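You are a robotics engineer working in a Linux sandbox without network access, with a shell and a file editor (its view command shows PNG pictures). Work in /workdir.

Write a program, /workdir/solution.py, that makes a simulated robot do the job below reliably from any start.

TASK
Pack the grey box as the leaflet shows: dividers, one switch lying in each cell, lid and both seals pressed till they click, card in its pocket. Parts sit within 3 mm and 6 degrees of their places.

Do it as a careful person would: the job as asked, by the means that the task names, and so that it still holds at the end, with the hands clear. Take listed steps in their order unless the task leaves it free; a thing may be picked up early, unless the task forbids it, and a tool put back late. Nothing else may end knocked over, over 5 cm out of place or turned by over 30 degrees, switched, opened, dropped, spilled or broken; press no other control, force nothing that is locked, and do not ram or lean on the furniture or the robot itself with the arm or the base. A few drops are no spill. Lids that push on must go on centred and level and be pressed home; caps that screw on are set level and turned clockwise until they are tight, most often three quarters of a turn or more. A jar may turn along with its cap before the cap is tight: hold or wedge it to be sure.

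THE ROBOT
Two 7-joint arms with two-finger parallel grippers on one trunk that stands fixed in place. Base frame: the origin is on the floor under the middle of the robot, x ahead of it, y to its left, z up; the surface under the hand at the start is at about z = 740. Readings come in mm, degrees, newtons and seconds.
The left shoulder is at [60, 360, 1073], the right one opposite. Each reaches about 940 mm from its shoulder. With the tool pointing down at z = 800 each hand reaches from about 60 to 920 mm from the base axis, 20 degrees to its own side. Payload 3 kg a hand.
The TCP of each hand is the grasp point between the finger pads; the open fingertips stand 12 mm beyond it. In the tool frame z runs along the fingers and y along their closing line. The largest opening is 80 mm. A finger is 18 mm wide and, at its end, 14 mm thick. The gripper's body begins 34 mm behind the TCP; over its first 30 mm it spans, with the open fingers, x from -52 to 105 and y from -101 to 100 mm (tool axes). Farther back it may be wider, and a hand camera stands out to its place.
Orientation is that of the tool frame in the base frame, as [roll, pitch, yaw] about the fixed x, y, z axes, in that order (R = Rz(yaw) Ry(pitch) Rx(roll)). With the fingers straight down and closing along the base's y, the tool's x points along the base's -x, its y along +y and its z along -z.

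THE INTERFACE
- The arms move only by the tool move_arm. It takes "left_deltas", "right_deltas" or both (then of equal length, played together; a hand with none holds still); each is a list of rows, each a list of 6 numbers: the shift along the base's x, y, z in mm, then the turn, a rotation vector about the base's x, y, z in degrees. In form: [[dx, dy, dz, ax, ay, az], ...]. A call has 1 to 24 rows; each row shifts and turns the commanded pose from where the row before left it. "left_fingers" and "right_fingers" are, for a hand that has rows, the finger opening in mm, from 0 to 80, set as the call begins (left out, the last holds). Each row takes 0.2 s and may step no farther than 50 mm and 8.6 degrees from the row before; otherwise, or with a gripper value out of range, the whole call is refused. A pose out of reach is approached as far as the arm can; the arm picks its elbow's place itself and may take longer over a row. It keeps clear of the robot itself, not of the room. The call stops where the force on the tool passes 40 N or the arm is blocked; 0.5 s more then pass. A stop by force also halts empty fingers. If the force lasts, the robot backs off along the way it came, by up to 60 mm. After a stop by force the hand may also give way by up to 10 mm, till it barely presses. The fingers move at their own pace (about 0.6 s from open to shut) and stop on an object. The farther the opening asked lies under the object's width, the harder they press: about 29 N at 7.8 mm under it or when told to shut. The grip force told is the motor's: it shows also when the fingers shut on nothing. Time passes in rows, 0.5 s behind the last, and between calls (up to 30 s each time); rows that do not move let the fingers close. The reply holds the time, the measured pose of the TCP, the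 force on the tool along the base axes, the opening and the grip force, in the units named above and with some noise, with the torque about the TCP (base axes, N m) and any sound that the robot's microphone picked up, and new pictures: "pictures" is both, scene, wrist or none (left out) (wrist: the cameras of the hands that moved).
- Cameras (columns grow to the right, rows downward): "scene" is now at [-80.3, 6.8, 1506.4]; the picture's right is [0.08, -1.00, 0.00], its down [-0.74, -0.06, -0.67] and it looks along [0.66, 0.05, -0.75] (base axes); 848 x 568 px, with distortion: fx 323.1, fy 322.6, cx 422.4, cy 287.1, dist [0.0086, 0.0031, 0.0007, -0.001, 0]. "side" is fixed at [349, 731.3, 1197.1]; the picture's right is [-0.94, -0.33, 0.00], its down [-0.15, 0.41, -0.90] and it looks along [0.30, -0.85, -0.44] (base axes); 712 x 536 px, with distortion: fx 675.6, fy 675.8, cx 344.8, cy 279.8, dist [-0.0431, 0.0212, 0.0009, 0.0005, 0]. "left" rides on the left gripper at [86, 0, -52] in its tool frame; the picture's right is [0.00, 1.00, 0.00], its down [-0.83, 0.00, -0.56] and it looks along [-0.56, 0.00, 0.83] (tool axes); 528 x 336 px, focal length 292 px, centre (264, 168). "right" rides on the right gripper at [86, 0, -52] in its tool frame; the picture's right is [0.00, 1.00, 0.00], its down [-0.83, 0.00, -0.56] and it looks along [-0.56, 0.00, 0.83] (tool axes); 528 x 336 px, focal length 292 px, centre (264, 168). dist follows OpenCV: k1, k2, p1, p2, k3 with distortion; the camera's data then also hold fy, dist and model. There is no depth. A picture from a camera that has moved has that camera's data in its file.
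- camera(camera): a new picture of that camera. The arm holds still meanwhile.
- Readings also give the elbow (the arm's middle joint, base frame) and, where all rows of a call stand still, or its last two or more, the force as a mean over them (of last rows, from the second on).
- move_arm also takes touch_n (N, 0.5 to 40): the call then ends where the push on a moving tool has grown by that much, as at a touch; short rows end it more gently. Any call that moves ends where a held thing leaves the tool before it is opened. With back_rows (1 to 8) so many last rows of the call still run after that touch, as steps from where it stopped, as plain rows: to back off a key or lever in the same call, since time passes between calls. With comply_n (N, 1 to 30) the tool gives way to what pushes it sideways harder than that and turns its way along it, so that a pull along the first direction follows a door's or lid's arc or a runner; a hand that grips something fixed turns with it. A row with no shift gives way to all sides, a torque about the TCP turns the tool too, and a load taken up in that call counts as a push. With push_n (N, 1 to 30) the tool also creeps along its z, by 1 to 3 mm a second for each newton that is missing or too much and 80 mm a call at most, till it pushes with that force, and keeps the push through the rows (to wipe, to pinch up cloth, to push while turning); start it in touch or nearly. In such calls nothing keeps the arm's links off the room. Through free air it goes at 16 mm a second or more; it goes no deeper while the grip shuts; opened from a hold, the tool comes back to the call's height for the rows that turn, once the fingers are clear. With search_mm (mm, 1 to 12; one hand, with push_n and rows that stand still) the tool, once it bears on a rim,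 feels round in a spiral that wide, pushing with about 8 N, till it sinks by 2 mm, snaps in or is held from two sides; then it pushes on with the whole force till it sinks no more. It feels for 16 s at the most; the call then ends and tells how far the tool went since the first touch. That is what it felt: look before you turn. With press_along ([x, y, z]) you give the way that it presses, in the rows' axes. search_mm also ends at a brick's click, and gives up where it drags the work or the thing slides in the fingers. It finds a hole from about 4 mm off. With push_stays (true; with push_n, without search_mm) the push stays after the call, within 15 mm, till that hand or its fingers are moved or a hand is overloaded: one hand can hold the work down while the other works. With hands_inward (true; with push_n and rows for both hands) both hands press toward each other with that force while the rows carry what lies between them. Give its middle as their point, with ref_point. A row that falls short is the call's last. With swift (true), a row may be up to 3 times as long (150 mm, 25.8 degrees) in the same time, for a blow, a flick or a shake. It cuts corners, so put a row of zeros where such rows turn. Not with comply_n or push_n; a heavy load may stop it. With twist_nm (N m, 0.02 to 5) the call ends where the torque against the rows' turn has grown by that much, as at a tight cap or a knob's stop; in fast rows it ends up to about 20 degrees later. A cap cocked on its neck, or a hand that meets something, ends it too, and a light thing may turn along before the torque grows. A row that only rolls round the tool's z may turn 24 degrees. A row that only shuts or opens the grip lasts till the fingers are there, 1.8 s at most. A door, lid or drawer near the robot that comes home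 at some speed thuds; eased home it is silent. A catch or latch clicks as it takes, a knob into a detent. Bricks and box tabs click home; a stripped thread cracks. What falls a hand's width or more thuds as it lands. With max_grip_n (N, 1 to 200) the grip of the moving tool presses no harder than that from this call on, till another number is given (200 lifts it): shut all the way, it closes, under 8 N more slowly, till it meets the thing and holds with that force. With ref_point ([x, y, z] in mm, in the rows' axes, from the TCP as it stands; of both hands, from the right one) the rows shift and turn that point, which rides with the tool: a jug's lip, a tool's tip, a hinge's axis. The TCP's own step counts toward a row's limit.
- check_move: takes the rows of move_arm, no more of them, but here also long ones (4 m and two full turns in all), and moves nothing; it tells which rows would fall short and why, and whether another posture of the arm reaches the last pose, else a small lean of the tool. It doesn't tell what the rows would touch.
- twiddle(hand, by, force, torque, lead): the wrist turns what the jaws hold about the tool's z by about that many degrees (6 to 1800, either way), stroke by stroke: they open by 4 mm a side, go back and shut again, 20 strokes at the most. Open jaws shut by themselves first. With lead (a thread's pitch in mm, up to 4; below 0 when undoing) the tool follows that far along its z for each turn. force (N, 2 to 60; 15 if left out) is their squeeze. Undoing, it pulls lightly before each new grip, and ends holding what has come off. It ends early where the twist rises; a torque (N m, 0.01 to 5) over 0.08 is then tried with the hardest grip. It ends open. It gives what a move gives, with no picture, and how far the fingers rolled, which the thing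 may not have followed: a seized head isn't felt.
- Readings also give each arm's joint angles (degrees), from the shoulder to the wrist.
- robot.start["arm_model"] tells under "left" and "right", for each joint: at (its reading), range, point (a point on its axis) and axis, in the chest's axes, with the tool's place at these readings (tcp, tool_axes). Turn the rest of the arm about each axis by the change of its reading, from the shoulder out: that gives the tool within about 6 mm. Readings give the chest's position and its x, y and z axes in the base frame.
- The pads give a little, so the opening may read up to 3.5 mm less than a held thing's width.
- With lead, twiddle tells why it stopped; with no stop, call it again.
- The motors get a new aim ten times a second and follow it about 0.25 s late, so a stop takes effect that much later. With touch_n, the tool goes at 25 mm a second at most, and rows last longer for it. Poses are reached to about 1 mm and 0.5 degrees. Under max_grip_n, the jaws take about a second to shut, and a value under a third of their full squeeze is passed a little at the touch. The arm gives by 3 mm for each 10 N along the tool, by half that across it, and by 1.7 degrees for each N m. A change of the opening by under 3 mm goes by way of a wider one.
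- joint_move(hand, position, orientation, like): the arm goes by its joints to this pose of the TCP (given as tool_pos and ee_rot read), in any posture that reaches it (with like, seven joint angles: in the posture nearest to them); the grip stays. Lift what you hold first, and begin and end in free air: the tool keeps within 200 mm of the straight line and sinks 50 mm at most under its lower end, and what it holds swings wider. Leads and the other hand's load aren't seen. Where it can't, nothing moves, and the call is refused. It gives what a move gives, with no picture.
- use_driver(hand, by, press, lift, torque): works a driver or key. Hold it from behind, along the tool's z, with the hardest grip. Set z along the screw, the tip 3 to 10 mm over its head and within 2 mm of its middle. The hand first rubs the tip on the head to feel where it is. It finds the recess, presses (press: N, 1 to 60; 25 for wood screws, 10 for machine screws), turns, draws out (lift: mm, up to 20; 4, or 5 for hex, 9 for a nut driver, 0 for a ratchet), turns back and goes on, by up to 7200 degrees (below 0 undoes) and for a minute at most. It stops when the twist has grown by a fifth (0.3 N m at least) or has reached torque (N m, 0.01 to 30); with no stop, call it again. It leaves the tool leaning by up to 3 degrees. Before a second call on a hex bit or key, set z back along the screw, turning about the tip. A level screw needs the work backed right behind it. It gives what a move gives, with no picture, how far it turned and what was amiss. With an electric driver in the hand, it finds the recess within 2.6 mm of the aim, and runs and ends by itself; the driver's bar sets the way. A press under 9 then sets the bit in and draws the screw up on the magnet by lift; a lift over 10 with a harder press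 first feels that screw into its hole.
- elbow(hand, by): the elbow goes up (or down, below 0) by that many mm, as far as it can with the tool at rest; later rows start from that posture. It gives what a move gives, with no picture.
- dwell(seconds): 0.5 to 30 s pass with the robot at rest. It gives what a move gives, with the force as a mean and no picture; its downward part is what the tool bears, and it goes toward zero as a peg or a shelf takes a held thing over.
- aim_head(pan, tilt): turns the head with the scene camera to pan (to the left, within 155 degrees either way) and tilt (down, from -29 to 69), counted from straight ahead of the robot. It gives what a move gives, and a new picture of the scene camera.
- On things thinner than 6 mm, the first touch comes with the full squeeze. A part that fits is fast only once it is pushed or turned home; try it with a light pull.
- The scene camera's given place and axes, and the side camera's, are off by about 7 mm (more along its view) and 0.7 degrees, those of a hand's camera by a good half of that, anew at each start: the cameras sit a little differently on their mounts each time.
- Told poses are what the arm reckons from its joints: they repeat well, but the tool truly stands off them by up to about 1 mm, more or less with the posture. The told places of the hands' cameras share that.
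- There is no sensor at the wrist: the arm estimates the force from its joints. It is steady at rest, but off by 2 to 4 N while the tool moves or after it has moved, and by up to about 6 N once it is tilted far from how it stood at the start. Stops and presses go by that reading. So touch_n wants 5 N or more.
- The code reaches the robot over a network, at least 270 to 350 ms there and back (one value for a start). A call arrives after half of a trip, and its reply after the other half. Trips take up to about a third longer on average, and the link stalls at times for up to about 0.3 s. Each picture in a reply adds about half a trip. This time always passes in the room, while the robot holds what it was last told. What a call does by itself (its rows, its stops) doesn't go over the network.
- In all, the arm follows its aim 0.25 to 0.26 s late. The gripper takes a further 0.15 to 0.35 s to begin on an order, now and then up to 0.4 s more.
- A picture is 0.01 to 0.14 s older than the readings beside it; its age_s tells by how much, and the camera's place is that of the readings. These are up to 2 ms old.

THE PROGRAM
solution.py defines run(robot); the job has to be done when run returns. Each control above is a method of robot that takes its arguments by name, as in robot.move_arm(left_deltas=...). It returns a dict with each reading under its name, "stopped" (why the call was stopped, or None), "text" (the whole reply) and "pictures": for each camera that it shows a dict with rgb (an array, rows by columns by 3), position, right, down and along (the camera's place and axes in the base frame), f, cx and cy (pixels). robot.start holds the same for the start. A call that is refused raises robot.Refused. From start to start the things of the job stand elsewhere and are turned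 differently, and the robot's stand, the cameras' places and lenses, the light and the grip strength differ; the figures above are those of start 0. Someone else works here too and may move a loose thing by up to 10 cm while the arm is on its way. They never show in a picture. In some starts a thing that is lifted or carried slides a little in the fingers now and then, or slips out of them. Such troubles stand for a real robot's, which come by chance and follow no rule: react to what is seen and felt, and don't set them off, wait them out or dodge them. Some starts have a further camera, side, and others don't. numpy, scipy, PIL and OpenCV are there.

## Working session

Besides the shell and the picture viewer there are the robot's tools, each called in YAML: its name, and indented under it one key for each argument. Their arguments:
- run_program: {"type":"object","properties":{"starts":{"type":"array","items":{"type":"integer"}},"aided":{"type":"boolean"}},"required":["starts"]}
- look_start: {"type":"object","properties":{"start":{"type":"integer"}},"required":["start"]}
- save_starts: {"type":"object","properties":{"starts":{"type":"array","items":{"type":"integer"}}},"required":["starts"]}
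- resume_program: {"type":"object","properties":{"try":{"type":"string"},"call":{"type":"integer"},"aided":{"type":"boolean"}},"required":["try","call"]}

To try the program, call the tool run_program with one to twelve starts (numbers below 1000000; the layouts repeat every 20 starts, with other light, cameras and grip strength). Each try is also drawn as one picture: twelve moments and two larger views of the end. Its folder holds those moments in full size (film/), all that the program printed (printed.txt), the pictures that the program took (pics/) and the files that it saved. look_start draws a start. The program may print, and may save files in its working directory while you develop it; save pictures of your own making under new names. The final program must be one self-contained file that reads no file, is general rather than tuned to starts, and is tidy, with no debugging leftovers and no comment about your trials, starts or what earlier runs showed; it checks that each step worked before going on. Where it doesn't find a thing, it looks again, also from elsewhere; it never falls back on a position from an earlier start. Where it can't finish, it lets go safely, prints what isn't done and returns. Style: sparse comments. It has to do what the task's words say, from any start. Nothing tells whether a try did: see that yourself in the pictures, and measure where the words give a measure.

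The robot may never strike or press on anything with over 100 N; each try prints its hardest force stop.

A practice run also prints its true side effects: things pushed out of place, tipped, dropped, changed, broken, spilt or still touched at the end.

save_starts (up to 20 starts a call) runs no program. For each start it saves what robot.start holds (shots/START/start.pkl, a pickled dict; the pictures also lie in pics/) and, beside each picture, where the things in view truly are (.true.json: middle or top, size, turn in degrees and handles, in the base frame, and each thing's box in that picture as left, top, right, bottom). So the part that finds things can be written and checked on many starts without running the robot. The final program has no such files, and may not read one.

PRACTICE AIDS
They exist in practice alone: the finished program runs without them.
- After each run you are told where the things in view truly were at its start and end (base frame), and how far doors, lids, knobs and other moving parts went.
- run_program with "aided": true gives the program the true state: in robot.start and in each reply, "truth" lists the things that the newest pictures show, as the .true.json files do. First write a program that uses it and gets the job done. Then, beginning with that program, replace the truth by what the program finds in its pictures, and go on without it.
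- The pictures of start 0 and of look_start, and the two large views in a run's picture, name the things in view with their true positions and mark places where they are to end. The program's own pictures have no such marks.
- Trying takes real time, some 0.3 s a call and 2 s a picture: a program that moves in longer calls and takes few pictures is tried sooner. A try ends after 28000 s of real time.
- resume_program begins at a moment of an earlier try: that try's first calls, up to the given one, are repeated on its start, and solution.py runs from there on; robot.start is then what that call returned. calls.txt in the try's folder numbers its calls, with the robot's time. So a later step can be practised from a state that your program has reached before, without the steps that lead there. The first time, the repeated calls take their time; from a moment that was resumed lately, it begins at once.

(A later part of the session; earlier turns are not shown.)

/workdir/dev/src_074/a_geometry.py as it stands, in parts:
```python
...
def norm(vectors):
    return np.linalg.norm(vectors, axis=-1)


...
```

run_program:
  starts: [220,221,222,223,224,225,226,227,228,229,230,231]
  aided: false

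```text
start 220: the program ran to its end; ended at 776 s after 350 calls; force stops 0; side effects: none; picture: runs/075_start220/film.png
truly, at the start (base frame, mm): grey returnable box middle [678.0, -48.0, 760.0], turned -82.0 degrees; short divider middle [519.0, -148.0, 759.0], turned -90.0 degrees; short divider middle [485.0, -148.0, 759.0], turned -90.0 degrees; long divider middle [553.0, -148.0, 759.0], turned -90.0 degrees; finished switch middle [596.0, 233.0, 751.0], turned 8.0 degrees; finished switch middle [613.0, 116.0, 751.0], turned -4.0 degrees; finished switch middle [688.0, 195.0, 751.0], turned 8.0 degrees; finished switch middle [763.0, 133.0, 751.0], turned -108.0 degrees; finished switch middle [774.0, 236.0, 751.0], turned -161.0 degrees; finished switch middle [690.0, 257.0, 751.0], turned 89.0 degrees; pink kanban card middle [450.0, -148.0, 768.0], turned -90.0 degrees; yellow box lid middle [490.0, 132.0, 753.0], turned -90.0 degrees; red push seal middle [521.0, -42.0, 752.0], turned -18.0 degrees; red push seal middle [762.0, -198.0, 752.0], turned 172.0 degrees; steel pipe clip middle [460.0, 328.0, 753.0], turned -97.0 degrees; small yellow bin middle [538.0, 328.0, 761.0], turned 3.0 degrees
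truly, at the end (base frame, mm): grey returnable box middle [680.0, -48.0, 760.0], turned -81.0 degrees; short divider middle [691.0, -79.0, 760.0], turned -171.0 degrees; short divider middle [681.0, -16.0, 760.0], turned -171.0 degrees; long divider middle [685.0, -47.0, 760.0], turned -81.0 degrees; finished switch middle [713.0, -44.0, 755.0], turned -81.0 degrees; finished switch middle [723.0, -107.0, 755.0], turned -80.0 degrees; finished switch middle [703.0, 20.0, 755.0], turned -81.0 degrees; finished switch middle [667.0, -116.0, 755.0], turned -81.0 degrees; finished switch middle [648.0, 12.0, 755.0], turned -80.0 degrees; finished switch middle [657.0, -52.0, 755.0], turned -81.0 degrees; pink kanban card middle [622.0, -57.0, 769.0], turned -81.0 degrees; yellow box lid middle [685.0, -47.0, 786.0], turned -81.0 degrees; red push seal middle [669.0, 62.0, 778.0], turned -40.0 degrees; red push seal middle [702.0, -156.0, 778.0], turned -55.0 degrees; green sign middle [456.0, 560.0, 766.0], turned -90.0 degrees; short blue post middle [532.0, 472.0, 775.0], turned -90.0 degrees
truly, parts that move: first cover tip slides from 0 (shut) to 4 (open) mm: 0 at the start, 0 to 0 on the way, 0 at the end

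start 221: the program ran to its end; ended at 739 s after 330 calls; force stops 0; side effects: none; picture: runs/075_start221/film.png
truly, at the start (base frame, mm): grey returnable box middle [640.0, -78.0, 760.0], turned -87.0 degrees; short divider middle [469.0, -148.0, 759.0], turned -90.0 degrees; short divider middle [435.0, -148.0, 759.0], turned -90.0 degrees; long divider middle [503.0, -148.0, 759.0], turned -90.0 degrees; finished switch middle [573.0, 214.0, 751.0], turned -14.0 degrees; finished switch middle [569.0, 117.0, 751.0], turned -1.0 degrees; finished switch middle [784.0, 256.0, 751.0], turned -28.0 degrees; finished switch middle [653.0, 141.0, 751.0], turned -9.0 degrees; finished switch middle [679.0, 241.0, 751.0], turned 110.0 degrees; finished switch middle [739.0, 159.0, 751.0], turned -117.0 degrees; pink kanban card middle [400.0, -148.0, 768.0], turned -90.0 degrees; yellow box lid middle [444.0, 130.0, 753.0], turned -84.0 degrees; red push seal middle [619.0, -270.0, 752.0], turned -5.0 degrees; red push seal middle [529.0, -92.0, 752.0], turned -40.0 degrees; small yellow bin middle [488.0, 328.0, 761.0], turned 3.0 degrees; steel pipe clip middle [410.0, 328.0, 753.0], turned -97.0 degrees
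truly, at the end (base frame, mm): grey returnable box middle [640.0, -76.0, 760.0], turned -87.0 degrees; short divider middle [644.0, -44.0, 760.0], turned -177.0 degrees; short divider middle [647.0, -108.0, 760.0], turned -177.0 degrees; long divider middle [645.0, -75.0, 760.0], turned -87.0 degrees; finished switch middle [671.0, -10.0, 755.0], turned -86.0 degrees; finished switch middle [677.0, -138.0, 755.0], turned -86.0 degrees; finished switch middle [674.0, -74.0, 755.0], turned -84.0 degrees; finished switch middle [614.0, -13.0, 755.0], turned -87.0 degrees; finished switch middle [620.0, -141.0, 755.0], turned -87.0 degrees; finished switch middle [616.0, -77.0, 755.0], turned -87.0 degrees; pink kanban card middle [581.0, -79.0, 769.0], turned -87.0 degrees; yellow box lid middle [646.0, -75.0, 786.0], turned -87.0 degrees; red push seal middle [639.0, 35.0, 778.0], turned 29.0 degrees; red push seal middle [652.0, -185.0, 778.0], turned 113.0 degrees; short blue post middle [482.0, 648.0, 775.0], turned -90.0 degrees; short blue post middle [482.0, 472.0, 775.0], turned -90.0 degrees
truly, parts that move: first cover tip slides from 0 (shut) to 4 (open) mm: 0 at the start, 0 to 0 on the way, 0 at the end; second cover tip slides from 0 (shut) to 4 (open) mm: 0 at the start, 0 to 0 on the way, 0 at the end; fourth cover tip slides from 0 (shut) to 4 (open) mm: 0 at the start, 0 to 0 on the way, 0 at the end

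start 222: the program ran to its end; ended at 774 s after 343 calls; force stops 0; side effects: none; picture: runs/075_start222/film.png
truly, at the start (base frame, mm): grey returnable box middle [568.0, -97.0, 760.0], turned -90.0 degrees; short divider middle [419.0, -198.0, 759.0], turned -90.0 degrees; short divider middle [385.0, -198.0, 759.0], turned -90.0 degrees; long divider middle [453.0, -198.0, 759.0], turned -90.0 degrees; finished switch middle [503.0, 137.0, 751.0], turned -170.0 degrees; finished switch middle [683.0, -105.0, 751.0], turned -100.0 degrees; finished switch middle [590.0, 189.0, 751.0], turned 12.0 degrees; finished switch middle [588.0, 114.0, 751.0], turned -18.0 degrees; finished switch middle [688.0, 152.0, 751.0], turned -39.0 degrees; finished switch middle [683.0, 27.0, 751.0], turned -4.0 degrees; pink kanban card middle [350.0, -198.0, 768.0], turned -90.0 degrees; yellow box lid middle [386.0, 31.0, 753.0], turned -88.0 degrees; red push seal middle [695.0, -51.0, 752.0], turned -55.0 degrees; red push seal middle [681.0, -343.0, 752.0], turned -98.0 degrees; white glide track middle [588.0, 273.0, 759.0], turned -90.0 degrees; long cream post middle [432.0, 360.0, 787.0], turned -90.0 degrees
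truly, at the end (base frame, mm): grey returnable box middle [569.0, -95.0, 760.0], turned -89.0 degrees; short divider middle [575.0, -127.0, 760.0], turned -179.0 degrees; short divider middle [574.0, -63.0, 760.0], turned 1.0 degrees; long divider middle [575.0, -95.0, 760.0], turned -89.0 degrees; finished switch middle [603.0, -95.0, 755.0], turned -89.0 degrees; finished switch middle [547.0, -159.0, 755.0], turned -89.0 degrees; finished switch middle [602.0, -31.0, 755.0], turned -89.0 degrees; finished switch middle [545.0, -31.0, 755.0], turned -89.0 degrees; finished switch middle [545.0, -96.0, 755.0], turned -89.0 degrees; finished switch middle [604.0, -160.0, 755.0], turned -89.0 degrees; pink kanban card middle [511.0, -97.0, 769.0], turned -89.0 degrees; yellow box lid middle [575.0, -95.0, 786.0], turned -89.0 degrees; red push seal middle [577.0, -205.0, 778.0], turned -24.0 degrees; red push seal middle [573.0, 15.0, 778.0], turned 172.0 degrees; short blue post middle [432.0, 598.0, 775.0], turned -90.0 degrees; first cover tip middle [590.0, -578.0, 758.0], slid to 0.0 (shut 0.0, open 4.0)
truly, parts that move: first cover tip slides from 0 (shut) to 4 (open) mm: 0 at the start, 0 to 0 on the way, 0 at the end; second cover tip slides from 0 (shut) to 4 (open) mm: 0 at the start, 0 to 0 on the way, 0 at the end

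start 223: the program ran to its end; ended at 834 s after 350 calls; force stops 0; side effects: none; picture: runs/075_start223/film.png
truly, at the start (base frame, mm): grey returnable box middle [600.0, -94.0, 760.0], turned -88.0 degrees; short divider middle [469.0, -198.0, 759.0], turned -90.0 degrees; short divider middle [435.0, -198.0, 759.0], turned -90.0 degrees; long divider middle [503.0, -198.0, 759.0], turned -90.0 degrees; finished switch middle [562.0, 192.0, 751.0], turned -172.0 degrees; finished switch middle [731.0, -98.0, 751.0], turned 129.0 degrees; finished switch middle [640.0, 192.0, 751.0], turned 48.0 degrees; finished switch middle [628.0, 100.0, 751.0], turned -41.0 degrees; finished switch middle [713.0, 200.0, 751.0], turned 2.0 degrees; finished switch middle [720.0, 68.0, 751.0], turned -11.0 degrees; pink kanban card middle [400.0, -198.0, 768.0], turned -90.0 degrees; yellow box lid middle [445.0, 96.0, 753.0], turned -88.0 degrees; red push seal middle [742.0, -220.0, 752.0], turned -177.0 degrees; red push seal middle [666.0, -322.0, 752.0], turned -85.0 degrees; white glide track middle [638.0, 273.0, 759.0], turned -90.0 degrees; grey pipe rail middle [636.0, 350.0, 760.0], turned 0.0 degrees
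truly, at the end (base frame, mm): grey returnable box middle [599.0, -93.0, 760.0], turned -89.0 degrees; short divider middle [604.0, -61.0, 760.0], turned -179.0 degrees; short divider middle [606.0, -125.0, 760.0], turned -179.0 degrees; long divider middle [604.0, -93.0, 760.0], turned -89.0 degrees; finished switch middle [631.0, -29.0, 755.0], turned -89.0 degrees; finished switch middle [635.0, -157.0, 755.0], turned -88.0 degrees; finished switch middle [576.0, -29.0, 755.0], turned -89.0 degrees; finished switch middle [634.0, -92.0, 755.0], turned -86.0 degrees; finished switch middle [577.0, -94.0, 755.0], turned -88.0 degrees; finished switch middle [579.0, -158.0, 755.0], turned -89.0 degrees; pink kanban card middle [541.0, -95.0, 769.0], turned -89.0 degrees; yellow box lid middle [605.0, -93.0, 786.0], turned -89.0 degrees; red push seal middle [607.0, -203.0, 778.0], turned -176.0 degrees; red push seal middle [602.0, 17.0, 778.0], turned -54.0 degrees; short blue post middle [482.0, 598.0, 775.0], turned -90.0 degrees; steel pipe clip middle [478.0, 482.0, 753.0], turned -82.0 degrees
truly, parts that move: first cover tip slides from 0 (shut) to 4 (open) mm: 0 at the start, 0 to 0 on the way, 0 at the end; second cover tip slides from 0 (shut) to 4 (open) mm: 0 at the start, 0 to 0 on the way, 0 at the end

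start 224: the program ran to its end; ended at 899 s after 387 calls; force stops 0; side effects: none; picture: runs/075_start224/film.png
truly, at the start (base frame, mm): grey returnable box middle [509.0, -107.0, 760.0], turned -89.0 degrees; short divider middle [369.0, -198.0, 759.0], turned -90.0 degrees; short divider middle [335.0, -198.0, 759.0], turned -90.0 degrees; long divider middle [403.0, -198.0, 759.0], turned -90.0 degrees; finished switch middle [645.0, 92.0, 751.0], turned -169.0 degrees; finished switch middle [488.0, 83.0, 751.0], turned -22.0 degrees; finished switch middle [529.0, 173.0, 751.0], turned 87.0 degrees; finished switch middle [572.0, 74.0, 751.0], turned 3.0 degrees; finished switch middle [721.0, 196.0, 751.0], turned 83.0 degrees; finished switch middle [645.0, -47.0, 751.0], turned 105.0 degrees; pink kanban card middle [300.0, -198.0, 768.0], turned -90.0 degrees; yellow box lid middle [341.0, 54.0, 753.0], turned -90.0 degrees; red push seal middle [400.0, -328.0, 752.0], turned 22.0 degrees; red push seal middle [524.0, -339.0, 752.0], turned 35.0 degrees; white glide track middle [538.0, 273.0, 759.0], turned -90.0 degrees; second cover tip middle [540.0, -514.0, 758.0], slid to 0.0 (shut 0.0, open 4.0)
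truly, at the end (base frame, mm): grey returnable box middle [512.0, -136.0, 760.0], turned -92.0 degrees; short divider middle [519.0, -104.0, 760.0], turned -2.0 degrees; short divider middle [517.0, -168.0, 760.0], turned 178.0 degrees; long divider middle [518.0, -136.0, 760.0], turned -92.0 degrees; finished switch middle [487.0, -199.0, 755.0], turned -92.0 degrees; finished switch middle [549.0, -73.0, 755.0], turned -93.0 degrees; finished switch middle [489.0, -134.0, 755.0], turned -93.0 degrees; finished switch middle [546.0, -137.0, 755.0], turned -92.0 degrees; finished switch middle [492.0, -72.0, 755.0], turned -92.0 degrees; finished switch middle [543.0, -202.0, 755.0], turned -92.0 degrees; pink kanban card middle [454.0, -133.0, 769.0], turned -92.0 degrees; yellow box lid middle [518.0, -136.0, 786.0], turned -92.0 degrees; red push seal middle [513.0, -246.0, 778.0], turned -41.0 degrees; red push seal middle [522.0, -26.0, 778.0], turned 33.0 degrees; first cover tip middle [540.0, -578.0, 758.0], slid to 0.0 (shut 0.0, open 4.0); second cover tip middle [540.0, -514.0, 758.0], slid to 0.0 (shut 0.0, open 4.0)
truly, parts that move: second cover tip slides from 0 (shut) to 4 (open) mm: 0 at the start, 0 to 0 on the way, 0 at the end; first cover tip slides from 0 (shut) to 4 (open) mm: 0 at the start, 0 to 0 on the way, 0 at the end

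start 225: the program ran to its end; ended at 872 s after 368 calls; force stops 0; side effects: none; picture: runs/075_start225/film.png
truly, at the start (base frame, mm): grey returnable box middle [664.0, 45.0, 760.0], turned -87.0 degrees; short divider middle [519.0, -48.0, 759.0], turned -90.0 degrees; short divider middle [485.0, -48.0, 759.0], turned -90.0 degrees; long divider middle [553.0, -48.0, 759.0], turned -90.0 degrees; finished switch middle [622.0, 294.0, 751.0], turned -8.0 degrees; finished switch middle [651.0, 216.0, 751.0], turned 5.0 degrees; finished switch middle [662.0, 356.0, 751.0], turned -177.0 degrees; finished switch middle [803.0, 343.0, 751.0], turned 156.0 degrees; finished switch middle [745.0, 231.0, 751.0], turned 111.0 degrees; finished switch middle [804.0, -74.0, 751.0], turned 36.0 degrees; pink kanban card middle [450.0, -48.0, 768.0], turned -90.0 degrees; yellow box lid middle [495.0, 209.0, 753.0], turned -93.0 degrees; red push seal middle [638.0, -169.0, 752.0], turned -135.0 degrees; red push seal middle [747.0, -114.0, 752.0], turned -158.0 degrees; second cover tip middle [690.0, -364.0, 758.0], slid to 0.0 (shut 0.0, open 4.0); black switch cover middle [704.0, -366.0, 748.0], turned -9.0 degrees
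truly, at the end (base frame, mm): grey returnable box middle [665.0, 45.0, 760.0], turned -87.0 degrees; short divider middle [668.0, 77.0, 760.0], turned 3.0 degrees; short divider middle [672.0, 13.0, 760.0], turned -177.0 degrees; long divider middle [670.0, 45.0, 760.0], turned -87.0 degrees; finished switch middle [698.0, 46.0, 755.0], turned -86.0 degrees; finished switch middle [703.0, -18.0, 755.0], turned -87.0 degrees; finished switch middle [695.0, 111.0, 755.0], turned -84.0 degrees; finished switch middle [642.0, 43.0, 755.0], turned -87.0 degrees; finished switch middle [638.0, 107.0, 755.0], turned -87.0 degrees; finished switch middle [646.0, -21.0, 755.0], turned -86.0 degrees; pink kanban card middle [605.0, 41.0, 769.0], turned -87.0 degrees; yellow box lid middle [670.0, 45.0, 786.0], turned -87.0 degrees; red push seal middle [677.0, -65.0, 778.0], turned 18.0 degrees; red push seal middle [664.0, 155.0, 778.0], turned 176.0 degrees; long cream post middle [532.0, 510.0, 787.0], turned -90.0 degrees; short blue post middle [532.0, 572.0, 775.0], turned -90.0 degrees
truly, parts that move: second cover tip slides from 0 (shut) to 4 (open) mm: 0 at the start, 0 to 0 on the way, 0 at the end; first cover tip slides from 0 (shut) to 4 (open) mm: 0 at the start, 0 to 0 on the way, 0 at the end

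start 226: the program ran to its end; ended at 684 s after 314 calls; force stops 0; side effects: none; picture: runs/075_start226/film.png
truly, at the start (base frame, mm): grey returnable box middle [609.0, -51.0, 760.0], turned -92.0 degrees; short divider middle [469.0, -148.0, 759.0], turned -90.0 degrees; short divider middle [435.0, -148.0, 759.0], turned -90.0 degrees; long divider middle [503.0, -148.0, 759.0], turned -90.0 degrees; finished switch middle [571.0, 188.0, 751.0], turned 1.0 degrees; finished switch middle [562.0, 118.0, 751.0], turned -7.0 degrees; finished switch middle [658.0, 124.0, 751.0], turned 85.0 degrees; finished switch middle [823.0, 245.0, 751.0], turned -174.0 degrees; finished switch middle [669.0, 243.0, 751.0], turned 101.0 degrees; finished switch middle [725.0, 31.0, 751.0], turned 86.0 degrees; pink kanban card middle [400.0, -148.0, 768.0], turned -90.0 degrees; yellow box lid middle [455.0, 99.0, 753.0], turned -89.0 degrees; red push seal middle [468.0, -53.0, 752.0], turned 36.0 degrees; red push seal middle [589.0, -294.0, 752.0], turned 140.0 degrees; white glide track middle [638.0, 323.0, 759.0], turned -90.0 degrees; small yellow bin middle [488.0, 328.0, 761.0], turned 3.0 degrees
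truly, at the end (base frame, mm): grey returnable box middle [609.0, -49.0, 760.0], turned -92.0 degrees; short divider middle [616.0, -17.0, 760.0], turned 178.0 degrees; short divider middle [614.0, -81.0, 760.0], turned 178.0 degrees; long divider middle [615.0, -49.0, 760.0], turned -92.0 degrees; finished switch middle [645.0, 14.0, 755.0], turned -92.0 degrees; finished switch middle [643.0, -50.0, 755.0], turned -92.0 degrees; finished switch middle [641.0, -115.0, 755.0], turned -92.0 degrees; finished switch middle [589.0, 16.0, 755.0], turned -92.0 degrees; finished switch middle [585.0, -113.0, 755.0], turned -90.0 degrees; finished switch middle [587.0, -49.0, 755.0], turned -92.0 degrees; pink kanban card middle [551.0, -47.0, 769.0], turned -92.0 degrees; yellow box lid middle [615.0, -49.0, 786.0], turned -92.0 degrees; red push seal middle [611.0, -159.0, 778.0], turned 95.0 degrees; red push seal middle [619.0, 61.0, 778.0], turned -43.0 degrees; short blue post middle [482.0, 648.0, 775.0], turned -90.0 degrees; short blue post middle [482.0, 472.0, 775.0], turned -90.0 degrees
truly, parts that move: first cover tip slides from 0 (shut) to 4 (open) mm: 0 at the start, 0 to 0 on the way, 0 at the end; second cover tip slides from 0 (shut) to 4 (open) mm: 0 at the start, 0 to 0 on the way, 0 at the end

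start 227: the program ran to its end; ended at 671 s after 306 calls; force stops 0; side effects: none; picture: runs/075_start227/film.png
truly, at the start (base frame, mm): grey returnable box middle [564.0, -46.0, 760.0], turned -90.0 degrees; short divider middle [419.0, -148.0, 759.0], turned -90.0 degrees; short divider middle [385.0, -148.0, 759.0], turned -90.0 degrees; long divider middle [453.0, -148.0, 759.0], turned -90.0 degrees; finished switch middle [516.0, 237.0, 751.0], turned 79.0 degrees; finished switch middle [512.0, 147.0, 751.0], turned -7.0 degrees; finished switch middle [597.0, 122.0, 751.0], turned -3.0 degrees; finished switch middle [679.0, 91.0, 751.0], turned -119.0 degrees; finished switch middle [681.0, 215.0, 751.0], turned 92.0 degrees; finished switch middle [650.0, -225.0, 751.0], turned -144.0 degrees; pink kanban card middle [350.0, -148.0, 768.0], turned -90.0 degrees; yellow box lid middle [386.0, 127.0, 753.0], turned -86.0 degrees; red push seal middle [496.0, -242.0, 752.0], turned -112.0 degrees; red push seal middle [499.0, -212.0, 752.0], turned -99.0 degrees; second cover tip middle [590.0, -464.0, 758.0], slid to 0.0 (shut 0.0, open 4.0); black switch cover middle [604.0, -466.0, 748.0], turned -9.0 degrees
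truly, at the end (base frame, mm): grey returnable box middle [564.0, -46.0, 760.0], turned -89.0 degrees; short divider middle [571.0, -78.0, 760.0], turned -179.0 degrees; short divider middle [570.0, -15.0, 760.0], turned 1.0 degrees; long divider middle [570.0, -47.0, 760.0], turned -89.0 degrees; finished switch middle [540.0, 17.0, 755.0], turned -89.0 degrees; finished switch middle [598.0, 19.0, 755.0], turned -86.0 degrees; finished switch middle [599.0, -111.0, 755.0], turned -89.0 degrees; finished switch middle [598.0, -46.0, 755.0], turned -88.0 degrees; finished switch middle [541.0, -48.0, 755.0], turned -89.0 degrees; finished switch middle [544.0, -112.0, 755.0], turned -91.0 degrees; pink kanban card middle [506.0, -48.0, 769.0], turned -89.0 degrees; yellow box lid middle [570.0, -46.0, 786.0], turned -89.0 degrees; red push seal middle [572.0, -156.0, 778.0], turned -21.0 degrees; red push seal middle [568.0, 64.0, 778.0], turned -69.0 degrees; short blue post middle [432.0, 472.0, 775.0], turned -90.0 degrees; short blue post middle [432.0, 648.0, 775.0], turned -90.0 degrees
truly, parts that move: second cover tip slides from 0 (shut) to 4 (open) mm: 0 at the start, 0 to 0 on the way, 0 at the end; first cover tip slides from 0 (shut) to 4 (open) mm: 0 at the start, 0 to 0 on the way, 0 at the end

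start 228: the program ran to its end; ended at 694 s after 319 calls; force stops 0; side effects: none; picture: runs/075_start228/film.png
truly, at the start (base frame, mm): grey returnable box middle [546.0, -53.0, 760.0], turned -90.0 degrees; short divider middle [419.0, -148.0, 759.0], turned -90.0 degrees; short divider middle [385.0, -148.0, 759.0], turned -90.0 degrees; long divider middle [453.0, -148.0, 759.0], turned -90.0 degrees; finished switch middle [514.0, 227.0, 751.0], turned -24.0 degrees; finished switch middle [618.0, 204.0, 751.0], turned 29.0 degrees; finished switch middle [762.0, 220.0, 751.0], turned 160.0 degrees; finished switch middle [593.0, 131.0, 751.0], turned 1.0 degrees; finished switch middle [510.0, 137.0, 751.0], turned 71.0 degrees; finished switch middle [673.0, 96.0, 751.0], turned 134.0 degrees; pink kanban card middle [350.0, -148.0, 768.0], turned -90.0 degrees; yellow box lid middle [391.0, 91.0, 753.0], turned -84.0 degrees; red push seal middle [680.0, -38.0, 752.0], turned -139.0 degrees; red push seal middle [653.0, -254.0, 752.0], turned 122.0 degrees; white glide track middle [588.0, 323.0, 759.0], turned -90.0 degrees; grey pipe rail middle [586.0, 400.0, 760.0], turned 0.0 degrees
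truly, at the end (base frame, mm): grey returnable box middle [544.0, -53.0, 760.0], turned -91.0 degrees; short divider middle [549.0, -85.0, 760.0], turned 179.0 degrees; short divider middle [551.0, -21.0, 760.0], turned -1.0 degrees; long divider middle [550.0, -53.0, 760.0], turned -91.0 degrees; finished switch middle [577.0, -117.0, 755.0], turned -90.0 degrees; finished switch middle [578.0, -54.0, 755.0], turned -91.0 degrees; finished switch middle [523.0, 12.0, 755.0], turned -94.0 degrees; finished switch middle [579.0, 10.0, 755.0], turned -91.0 degrees; finished switch middle [521.0, -52.0, 755.0], turned -91.0 degrees; finished switch middle [521.0, -116.0, 755.0], turned -91.0 degrees; pink kanban card middle [486.0, -52.0, 769.0], turned -91.0 degrees; yellow box lid middle [550.0, -53.0, 786.0], turned -91.0 degrees; red push seal middle [548.0, -163.0, 778.0], turned 10.0 degrees; red push seal middle [552.0, 57.0, 778.0], turned 151.0 degrees; short blue post middle [432.0, 648.0, 775.0], turned -90.0 degrees; short blue post middle [432.0, 472.0, 775.0], turned -90.0 degrees
truly, parts that move: first cover tip slides from 0 (shut) to 4 (open) mm: 0 at the start, 0 to 0 on the way, 0 at the end

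start 229: the program ran to its end; ended at 863 s after 379 calls; force stops 0; side effects: none; picture: runs/075_start229/film.png
truly, at the start (base frame, mm): grey returnable box middle [714.0, -46.0, 760.0], turned -90.0 degrees; short divider middle [569.0, -148.0, 759.0], turned -90.0 degrees; short divider middle [535.0, -148.0, 759.0], turned -90.0 degrees; long divider middle [603.0, -148.0, 759.0], turned -90.0 degrees; finished switch middle [664.0, 241.0, 751.0], turned -6.0 degrees; finished switch middle [833.0, 119.0, 751.0], turned 20.0 degrees; finished switch middle [825.0, 193.0, 751.0], turned 25.0 degrees; finished switch middle [739.0, 224.0, 751.0], turned 33.0 degrees; finished switch middle [732.0, 153.0, 751.0], turned -2.0 degrees; finished switch middle [827.0, -17.0, 751.0], turned -85.0 degrees; pink kanban card middle [500.0, -148.0, 768.0], turned -90.0 degrees; yellow box lid middle [544.0, 126.0, 753.0], turned -89.0 degrees; red push seal middle [522.0, -291.0, 752.0], turned -174.0 degrees; red push seal middle [857.0, -75.0, 752.0], turned 116.0 degrees; small yellow bin middle [588.0, 328.0, 761.0], turned 3.0 degrees; white glide track middle [738.0, 323.0, 759.0], turned -90.0 degrees
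truly, at the end (base frame, mm): grey returnable box middle [714.0, -47.0, 760.0], turned -90.0 degrees; short divider middle [719.0, -15.0, 760.0], turned -180.0 degrees; short divider middle [720.0, -79.0, 760.0], turned -180.0 degrees; long divider middle [719.0, -47.0, 760.0], turned -90.0 degrees; finished switch middle [746.0, 17.0, 755.0], turned -90.0 degrees; finished switch middle [748.0, -110.0, 755.0], turned -89.0 degrees; finished switch middle [691.0, -111.0, 755.0], turned -89.0 degrees; finished switch middle [691.0, 17.0, 755.0], turned -90.0 degrees; finished switch middle [690.0, -47.0, 755.0], turned -90.0 degrees; finished switch middle [748.0, -47.0, 755.0], turned -90.0 degrees; pink kanban card middle [655.0, -46.0, 769.0], turned -89.0 degrees; yellow box lid middle [719.0, -47.0, 786.0], turned -90.0 degrees; red push seal middle [720.0, -157.0, 778.0], turned -174.0 degrees; red push seal middle [719.0, 63.0, 778.0], turned 113.0 degrees; green sign middle [506.0, 560.0, 766.0], turned -90.0 degrees; short blue post middle [582.0, 472.0, 775.0], turned -90.0 degrees
truly, parts that move: first cover tip slides from 0 (shut) to 4 (open) mm: 0 at the start, 0 to 0 on the way, 0 at the end; second cover tip slides from 0 (shut) to 4 (open) mm: 0 at the start, 0 to 0 on the way, 0 at the end

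start 230: the program ran to its end; ended at 688 s after 319 calls; force stops 0; side effects: none; picture: runs/075_start230/film.png
truly, at the start (base frame, mm): grey returnable box middle [578.0, -8.0, 760.0], turned -93.0 degrees; short divider middle [419.0, -98.0, 759.0], turned -90.0 degrees; short divider middle [385.0, -98.0, 759.0], turned -90.0 degrees; long divider middle [453.0, -98.0, 759.0], turned -90.0 degrees; finished switch middle [521.0, 269.0, 751.0], turned 15.0 degrees; finished switch middle [518.0, 175.0, 751.0], turned 6.0 degrees; finished switch middle [606.0, 268.0, 751.0], turned -4.0 degrees; finished switch middle [597.0, 197.0, 751.0], turned -9.0 degrees; finished switch middle [768.0, 299.0, 751.0], turned -92.0 degrees; finished switch middle [707.0, 78.0, 751.0], turned 93.0 degrees; pink kanban card middle [350.0, -98.0, 768.0], turned -90.0 degrees; yellow box lid middle [392.0, 153.0, 753.0], turned -87.0 degrees; red push seal middle [300.0, -81.0, 752.0], turned 121.0 degrees; red push seal middle [349.0, -221.0, 752.0], turned 104.0 degrees; white glide track middle [588.0, 373.0, 759.0], turned -90.0 degrees; grey pipe rail middle [586.0, 450.0, 760.0], turned 0.0 degrees
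truly, at the end (base frame, mm): grey returnable box middle [580.0, -8.0, 760.0], turned -93.0 degrees; short divider middle [587.0, 24.0, 760.0], turned 177.0 degrees; short divider middle [584.0, -40.0, 760.0], turned 177.0 degrees; long divider middle [585.0, -8.0, 760.0], turned -93.0 degrees; finished switch middle [558.0, -7.0, 755.0], turned -92.0 degrees; finished switch middle [615.0, -10.0, 755.0], turned -91.0 degrees; finished switch middle [616.0, 56.0, 755.0], turned -92.0 degrees; finished switch middle [610.0, -74.0, 755.0], turned -93.0 degrees; finished switch middle [560.0, 57.0, 755.0], turned -93.0 degrees; finished switch middle [553.0, -71.0, 755.0], turned -94.0 degrees; pink kanban card middle [521.0, -4.0, 769.0], turned -93.0 degrees; yellow box lid middle [585.0, -8.0, 786.0], turned -93.0 degrees; red push seal middle [580.0, -118.0, 778.0], turned -3.0 degrees; red push seal middle [591.0, 102.0, 778.0], turned 162.0 degrees; short blue post middle [432.0, 522.0, 775.0], turned -90.0 degrees; long cream post middle [432.0, 460.0, 787.0], turned -90.0 degrees
truly, parts that move: first cover tip slides from 0 (shut) to 4 (open) mm: 0 at the start, 0 to 0 on the way, 0 at the end

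start 231: the program ran to its end; ended at 634 s after 305 calls; force stops 0; side effects: none; picture: runs/075_start231/film.png
truly, at the start (base frame, mm): grey returnable box middle [556.0, 56.0, 760.0], turned -91.0 degrees; short divider middle [419.0, -48.0, 759.0], turned -90.0 degrees; short divider middle [385.0, -48.0, 759.0], turned -90.0 degrees; long divider middle [453.0, -48.0, 759.0], turned -90.0 degrees; finished switch middle [581.0, 306.0, 751.0], turned -14.0 degrees; finished switch middle [730.0, 339.0, 751.0], turned -84.0 degrees; finished switch middle [693.0, 131.0, 751.0], turned 178.0 degrees; finished switch middle [512.0, 236.0, 751.0], turned -4.0 degrees; finished switch middle [661.0, 306.0, 751.0], turned -10.0 degrees; finished switch middle [683.0, 217.0, 751.0], turned -29.0 degrees; pink kanban card middle [350.0, -48.0, 768.0], turned -90.0 degrees; yellow box lid middle [394.0, 215.0, 753.0], turned -93.0 degrees; red push seal middle [522.0, -201.0, 752.0], turned 168.0 degrees; red push seal middle [518.0, -154.0, 752.0], turned -137.0 degrees; white glide track middle [588.0, 423.0, 759.0], turned -90.0 degrees; small yellow bin middle [438.0, 428.0, 761.0], turned 3.0 degrees
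truly, at the end (base frame, mm): grey returnable box middle [555.0, 54.0, 760.0], turned -91.0 degrees; short divider middle [562.0, 86.0, 760.0], turned -1.0 degrees; short divider middle [561.0, 22.0, 760.0], turned 179.0 degrees; long divider middle [561.0, 54.0, 760.0], turned -91.0 degrees; finished switch middle [589.0, 118.0, 755.0], turned -91.0 degrees; finished switch middle [532.0, 55.0, 755.0], turned -91.0 degrees; finished switch middle [534.0, 119.0, 755.0], turned -91.0 degrees; finished switch middle [590.0, 53.0, 755.0], turned -90.0 degrees; finished switch middle [587.0, -11.0, 755.0], turned -91.0 degrees; finished switch middle [532.0, -10.0, 755.0], turned -90.0 degrees; pink kanban card middle [497.0, 55.0, 769.0], turned -91.0 degrees; yellow box lid middle [561.0, 54.0, 786.0], turned -91.0 degrees; red push seal middle [559.0, -56.0, 778.0], turned -163.0 degrees; red push seal middle [563.0, 164.0, 778.0], turned -79.0 degrees; long cream post middle [432.0, 510.0, 787.0], turned -90.0 degrees; short blue post middle [432.0, 572.0, 775.0], turned -90.0 degrees
truly, parts that move: first cover tip slides from 0 (shut) to 4 (open) mm: 0 at the start, 0 to 0 on the way, 0 at the end
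```

```bash
cd /workdir && ls runs/075_start220; for d in runs/075_start*; do echo "== $d: $(wc -c < $d/printed.txt) bytes printed"; cat $d/printed.txt; done; grep -n "CELL" solution.py | head; sed -n 1,60p dev/score.py
```

```text
calls.txt
film
film.png
pics
printed.txt
solution.py
== runs/075_start220: 0 bytes printed
== runs/075_start221: 0 bytes printed
== runs/075_start222: 0 bytes printed
== runs/075_start223: 0 bytes printed
== runs/075_start224: 0 bytes printed
== runs/075_start225: 0 bytes printed
== runs/075_start226: 0 bytes printed
== runs/075_start227: 0 bytes printed
== runs/075_start228: 0 bytes printed
== runs/075_start229: 0 bytes printed
== runs/075_start230: 0 bytes printed
== runs/075_start231: 0 bytes printed
977:CELLS = (-64.33, 0, 64.33)
980:           + slots('the back row of switches', DOOR_SWITCH, CELLS, 28.25, 4, AHEAD, rocked(7.5, -2.4, 0))
981:           + slots('the front row of switches', DOOR_SWITCH, CELLS, -28.25, 4, AHEAD, rocked(10, -2.4, 0))
# score.py runprefix : end state (aided runs), moved things and slides from the logged truth
from off import *
def P(t): return shift(*t['centre'])@turn(z=t['yaw'])
for p in sorted(glob.glob(f'/workdir/runs/{sys.argv[1]}*')):
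    LOG=pickle.load(open(p+'/log.pkl','rb'))[0]; T=[o.get('truth') for n,k,o in LOG]; print('==',p.split('/')[-1],len(LOG),'calls')
    N=open(p+'/notes.txt').read().split('\n'); print('  done',sum('DONE' in n for n in N),'clicks',sum('DONE' in n and 'True' in n for n in N),'detours',sum('PLAN' in n and 'False' in n for n in N))
    for tr in T[::-1]:
        sw=[t for t in tr or [] if 'finished' in t['name']]; bx=[t for t in tr or [] if 'grey' in t['name']]
        if len(sw)==6 and bx:
            B=P(bx[0])@shift(y=6); e=np.array([six_of(inv(B)@P(t))[[0,1,5]].tolist()+[t['tilt']] for t in sw]); e[:,0]=wrap(e[:,0],64.33); e[:,1]-=np.sign(e[:,1])*28.25
            print('  switches x',e[:,0].round(1),'y',e[:,1].round(1),'yaw',e[:,2].round(),'tilt',e[:,3].max()); break
    for side in ('left','right'):
        last=None
        for i,(n,k,o) in enumerate(LOG):
            if not o.get('truth') or f'{side}_opening' not in o: continue
            if o[f'{side}_grip_force']>10 and o[f'{side}_opening']>0.3:
                r=R(); r.start=o; a=Arm(r,side); t=min(o['truth'],key=lambda t:norm(t['centre']-a.pose[:3,3])); rel=np.r_[apply(inv(a.pose),t['centre']),t.get('tilt',0)-norm(lean_of(a.pose))]
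                if last is not None and last[0]==t['name'] and (norm((rel-last[1])[:3])>1.9 or abs(rel[3]-last[1][3])>2.5): print('  slide',i,t['name'],(rel-last[1]).round(1),'z',round(a.pose[2,3]-740),[x for x in k if 'deltas' not in x])
                last=(t['name'],rel)
            else: last=None
```

```bash
cd /workdir && head -c 1500 runs/075_start224/calls.txt; echo
```

```text
1 3.8 s move_arm
2 6.1 s move_arm
3 9.2 s move_arm
4 12.8 s move_arm
5 16.1 s move_arm
6 22.5 s move_arm
7 25.0 s move_arm
8 27.1 s move_arm
9 30.8 s move_arm
10 35.8 s move_arm
11 39.5 s move_arm
12 42.9 s move_arm
13 49.3 s move_arm
14 51.7 s move_arm
15 54.3 s move_arm
16 79.6 s check_move
17 82.4 s move_arm
18 86.0 s move_arm
19 88.0 s move_arm
20 89.4 s move_arm
21 90.7 s move_arm
22 92.2 s move_arm
23 92.6 s check_move
24 96.7 s move_arm
25 98.0 s move_arm
26 99.5 s move_arm
27 100.7 s move_arm
28 101.8 s move_arm
29 102.8 s move_arm
30 103.8 s move_arm
31 104.8 s move_arm
32 105.9 s move_arm
33 106.9 s move_arm
34 107.9 s move_arm
35 110.2 s move_arm
36 112.3 s move_arm
37 114.2 s move_arm
38 115.4 s move_arm
39 116.8 s move_arm
40 118.8 s move_arm
41 119.7 s check_move
42 121.8 s move_arm
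43 125.4 s move_arm
44 127.4 s move_arm
45 129.0 s move_arm
46 130.4 s move_arm
47 131.9 s move_arm
48 132.3 s check_move
49 136.5 s move_arm
50 137.9 s move_arm
51 139.1 s move_arm
52 140.3 s move_arm
53 141.4 s move_arm
54 142.4 s move_arm
55 143.4 s move_arm
56 144.5 s move_arm
57 145.5 s move_arm
58 146.5 s move_arm
59 147.6 s move_arm
60 149.1 s move_arm
61 151.1 s move_arm
62 152.8 s check_move
63 156.7 s move_arm
64 159.2 s move_arm
65 160.6 s move_arm
66 162.0 s move_arm
67 164.0 s move_arm
68 165.8 s move_arm
69 167.3 s move_arm
70 171.5 s move_arm
71 175.4 s move_arm
72 179.2 s move_arm
73 183.1 s move_arm
74 189.1 s move_arm
75 193.4 s move_arm
76 197.6 s move_arm
77 202.7
```

```bash
cd /workdir && cat > dev/m075.py <<'E'
import numpy as np
D={
220:dict(sd=[(691,-79,-171),(681,-16,-171)],ld=(685,-47,-81),sw=[(713,-44,-81),(723,-107,-80),(703,20,-81),(667,-116,-81),(648,12,-80),(657,-52,-81)],card=(622,-57,-81),lid=(685,-47,-81),se=[(669,62),(702,-156)]),
221:dict(sd=[(644,-44,-177),(647,-108,-177)],ld=(645,-75,-87),sw=[(671,-10,-86),(677,-138,-86),(674,-74,-84),(614,-13,-87),(620,-141,-87),(616,-77,-87)],card=(581,-79,-87),lid=(646,-75,-87),se=[(639,35),(652,-185)]),
222:dict(sd=[(575,-127,-179),(574,-63,1)],ld=(575,-95,-89),sw=[(603,-95,-89),(547,-159,-89),(602,-31,-89),(545,-31,-89),(545,-96,-89),(604,-160,-89)],card=(511,-97,-89),lid=(575,-95,-89),se=[(573,15),(577,-205)]),
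223:dict(sd=[(604,-61,-179),(606,-125,-179)],ld=(604,-93,-89),sw=[(631,-29,-89),(635,-157,-88),(576,-29,-89),(634,-92,-86),(577,-94,-88),(579,-158,-89)],card=(541,-95,-89),lid=(605,-93,-89),se=[(602,17),(607,-203)]),
224:dict(sd=[(519,-104,-2),(517,-168,178)],ld=(518,-136,-92),sw=[(487,-199,-92),(549,-73,-93),(489,-134,-93),(546,-137,-92),(492,-72,-92),(543,-202,-92)],card=(454,-133,-92),lid=(518,-136,-92),se=[(522,-26),(513,-246)]),
225:dict(sd=[(668,77,3),(672,13,-177)],ld=(670,45,-87),sw=[(698,46,-86),(703,-18,-87),(695,111,-84),(642,43,-87),(638,107,-87),(646,-21,-86)],card=(605,41,-87),lid=(670,45,-87),se=[(664,155),(677,-65)]),
226:dict(sd=[(616,-17,178),(614,-81,178)],ld=(615,-49,-92),sw=[(645,14,-92),(643,-50,-92),(641,-115,-92),(589,16,-92),(585,-113,-90),(587,-49,-92)],card=(551,-47,-92),lid=(615,-49,-92),se=[(619,61),(611,-159)]),
227:dict(sd=[(571,-78,-179),(570,-15,1)],ld=(570,-47,-89),sw=[(540,17,-89),(598,19,-86),(599,-111,-89),(598,-46,-88),(541,-48,-89),(544,-112,-91)],card=(506,-48,-89),lid=(570,-46,-89),se=[(568,64),(572,-156)]),
228:dict(sd=[(549,-85,179),(551,-21,-1)],ld=(550,-53,-91),sw=[(577,-117,-90),(578,-54,-91),(523,12,-94),(579,10,-91),(521,-52,-91),(521,-116,-91)],card=(486,-52,-91),lid=(550,-53,-91),se=[(552,57),(548,-163)]),
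229:dict(sd=[(719,-15,-180),(720,-79,-180)],ld=(719,-47,-90),sw=[(746,17,-90),(748,-110,-89),(691,-111,-89),(691,17,-90),(690,-47,-90),(748,-47,-90)],card=(655,-46,-89),lid=(719,-47,-90),se=[(719,63),(720,-157)]),
230:dict(sd=[(587,24,177),(584,-40,177)],ld=(585,-8,-93),sw=[(558,-7,-92),(615,-10,-91),(616,56,-92),(610,-74,-93),(560,57,-93),(553,-71,-94)],card=(521,-4,-93),lid=(585,-8,-93),se=[(591,102),(580,-118)]),
231:dict(sd=[(562,86,-1),(561,22,179)],ld=(561,54,-91),sw=[(589,118,-91),(532,55,-91),(534,119,-91),(590,53,-90),(587,-11,-91),(532,-10,-90)],card=(497,55,-91),lid=(561,54,-91),se=[(563,164),(559,-56)]),
}
def report(D):
  for s,d in D.items():
    a,b=np.array(d['se'],float); c=(a+b+d['lid'][:2]+np.array(d['ld'][:2]))/4; x=(b-a)/np.linalg.norm(b-a); y=np.array([-x[1],x[0]]); yaw=np.degrees(np.arctan2(x[1],x[0]))
    L=lambda p:np.array([(np.array(p[:2])-c)@x,(np.array(p[:2])-c)@y])
    e=np.array([L(p) for p in d['sw']]); cells={(round(u/64.33),np.sign(v)) for u,v in e}
    e[:,0]-=np.round(e[:,0]/64.33)*64.33; e[:,1]-=np.sign(e[:,1])*28.25
    print(s,'cells',len(cells),'switch off',np.hypot(*e.T).round(1),'max turn',round(max(abs(p[2]-yaw) for p in d['sw']),1),'card',L(d['card']).round(1),'short',[L(p).round(1).tolist() for p in d['sd']])
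if __name__=='__main__': report(D)
E
python3 dev/m075.py
```

```text
220 cells 6 switch off [1.2 0.7 1.  1.2 0.5 0.8] max turn 1.4 card [  0.4 -64. ] short [[32.5, 0.9], [-31.3, 0.4]]
221 cells 6 switch off [1.4 0.7 0.7 0.7 1.1 1.3] max turn 2.6 card [  0.2 -64.6] short [[-31.0, 0.3], [33.0, -0.4]]
222 cells 6 switch off [0.6 1.2 0.8 0.6 1.8 1.3] max turn 0.0 card [  0.8 -64. ] short [[32.0, -0.6], [-32.0, -0.4]]
223 cells 6 switch off [1.  0.9 1.2 1.3 0.8 1.3] max turn 2.7 card [  0.6 -63.5] short [[-32.0, 0.2], [32.0, 0.8]]
224 cells 6 switch off [0.2 0.4 1.  0.2 1.4 0.7] max turn 0.7 card [ -0.4 -63.8] short [[-32.0, -0.1], [32.0, 0.6]]
225 cells 6 switch off [0.8 0.9 0.4 0.3 0.6 0.2] max turn 2.6 card [  0.1 -65.4] short [[-32.1, -0.4], [32.0, -0.1]]
226 cells 6 switch off [0.6 0.2 0.7 0.3 0.9 1.1] max turn 2.1 card [  0.3 -64. ] short [[-32.0, -0.2], [32.0, 0.2]]
227 cells 6 switch off [0.8 1.  1.  0.4 1.4 1.4] max turn 3.0 card [  0.6 -64. ] short [[31.8, 0.4], [-31.2, 0.6]]
228 cells 6 switch off [0.8 0.5 0.2 0.9 0.9 0.9] max turn 3.0 card [  0.2 -64. ] short [[32.0, -0.4], [-32.0, 0.4]]
229 cells 6 switch off [1.3 1.2 0.5 0.4 1.  0.5] max turn 0.7 card [ -1.3 -64.2] short [[-32.0, -0.1], [32.0, 0.6]]
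230 cells 6 switch off [1.  1.6 1.3 0.4 0.7 0.8] max turn 1.9 card [ -0.8 -64.4] short [[-32.0, 0.1], [32.0, 0.3]]
231 cells 6 switch off [1.4 0.9 0.2 0.9 1.1 0.5] max turn 1.0 card [  0.2 -64. ] short [[-32.0, 0.4], [32.0, 0.6]]
```

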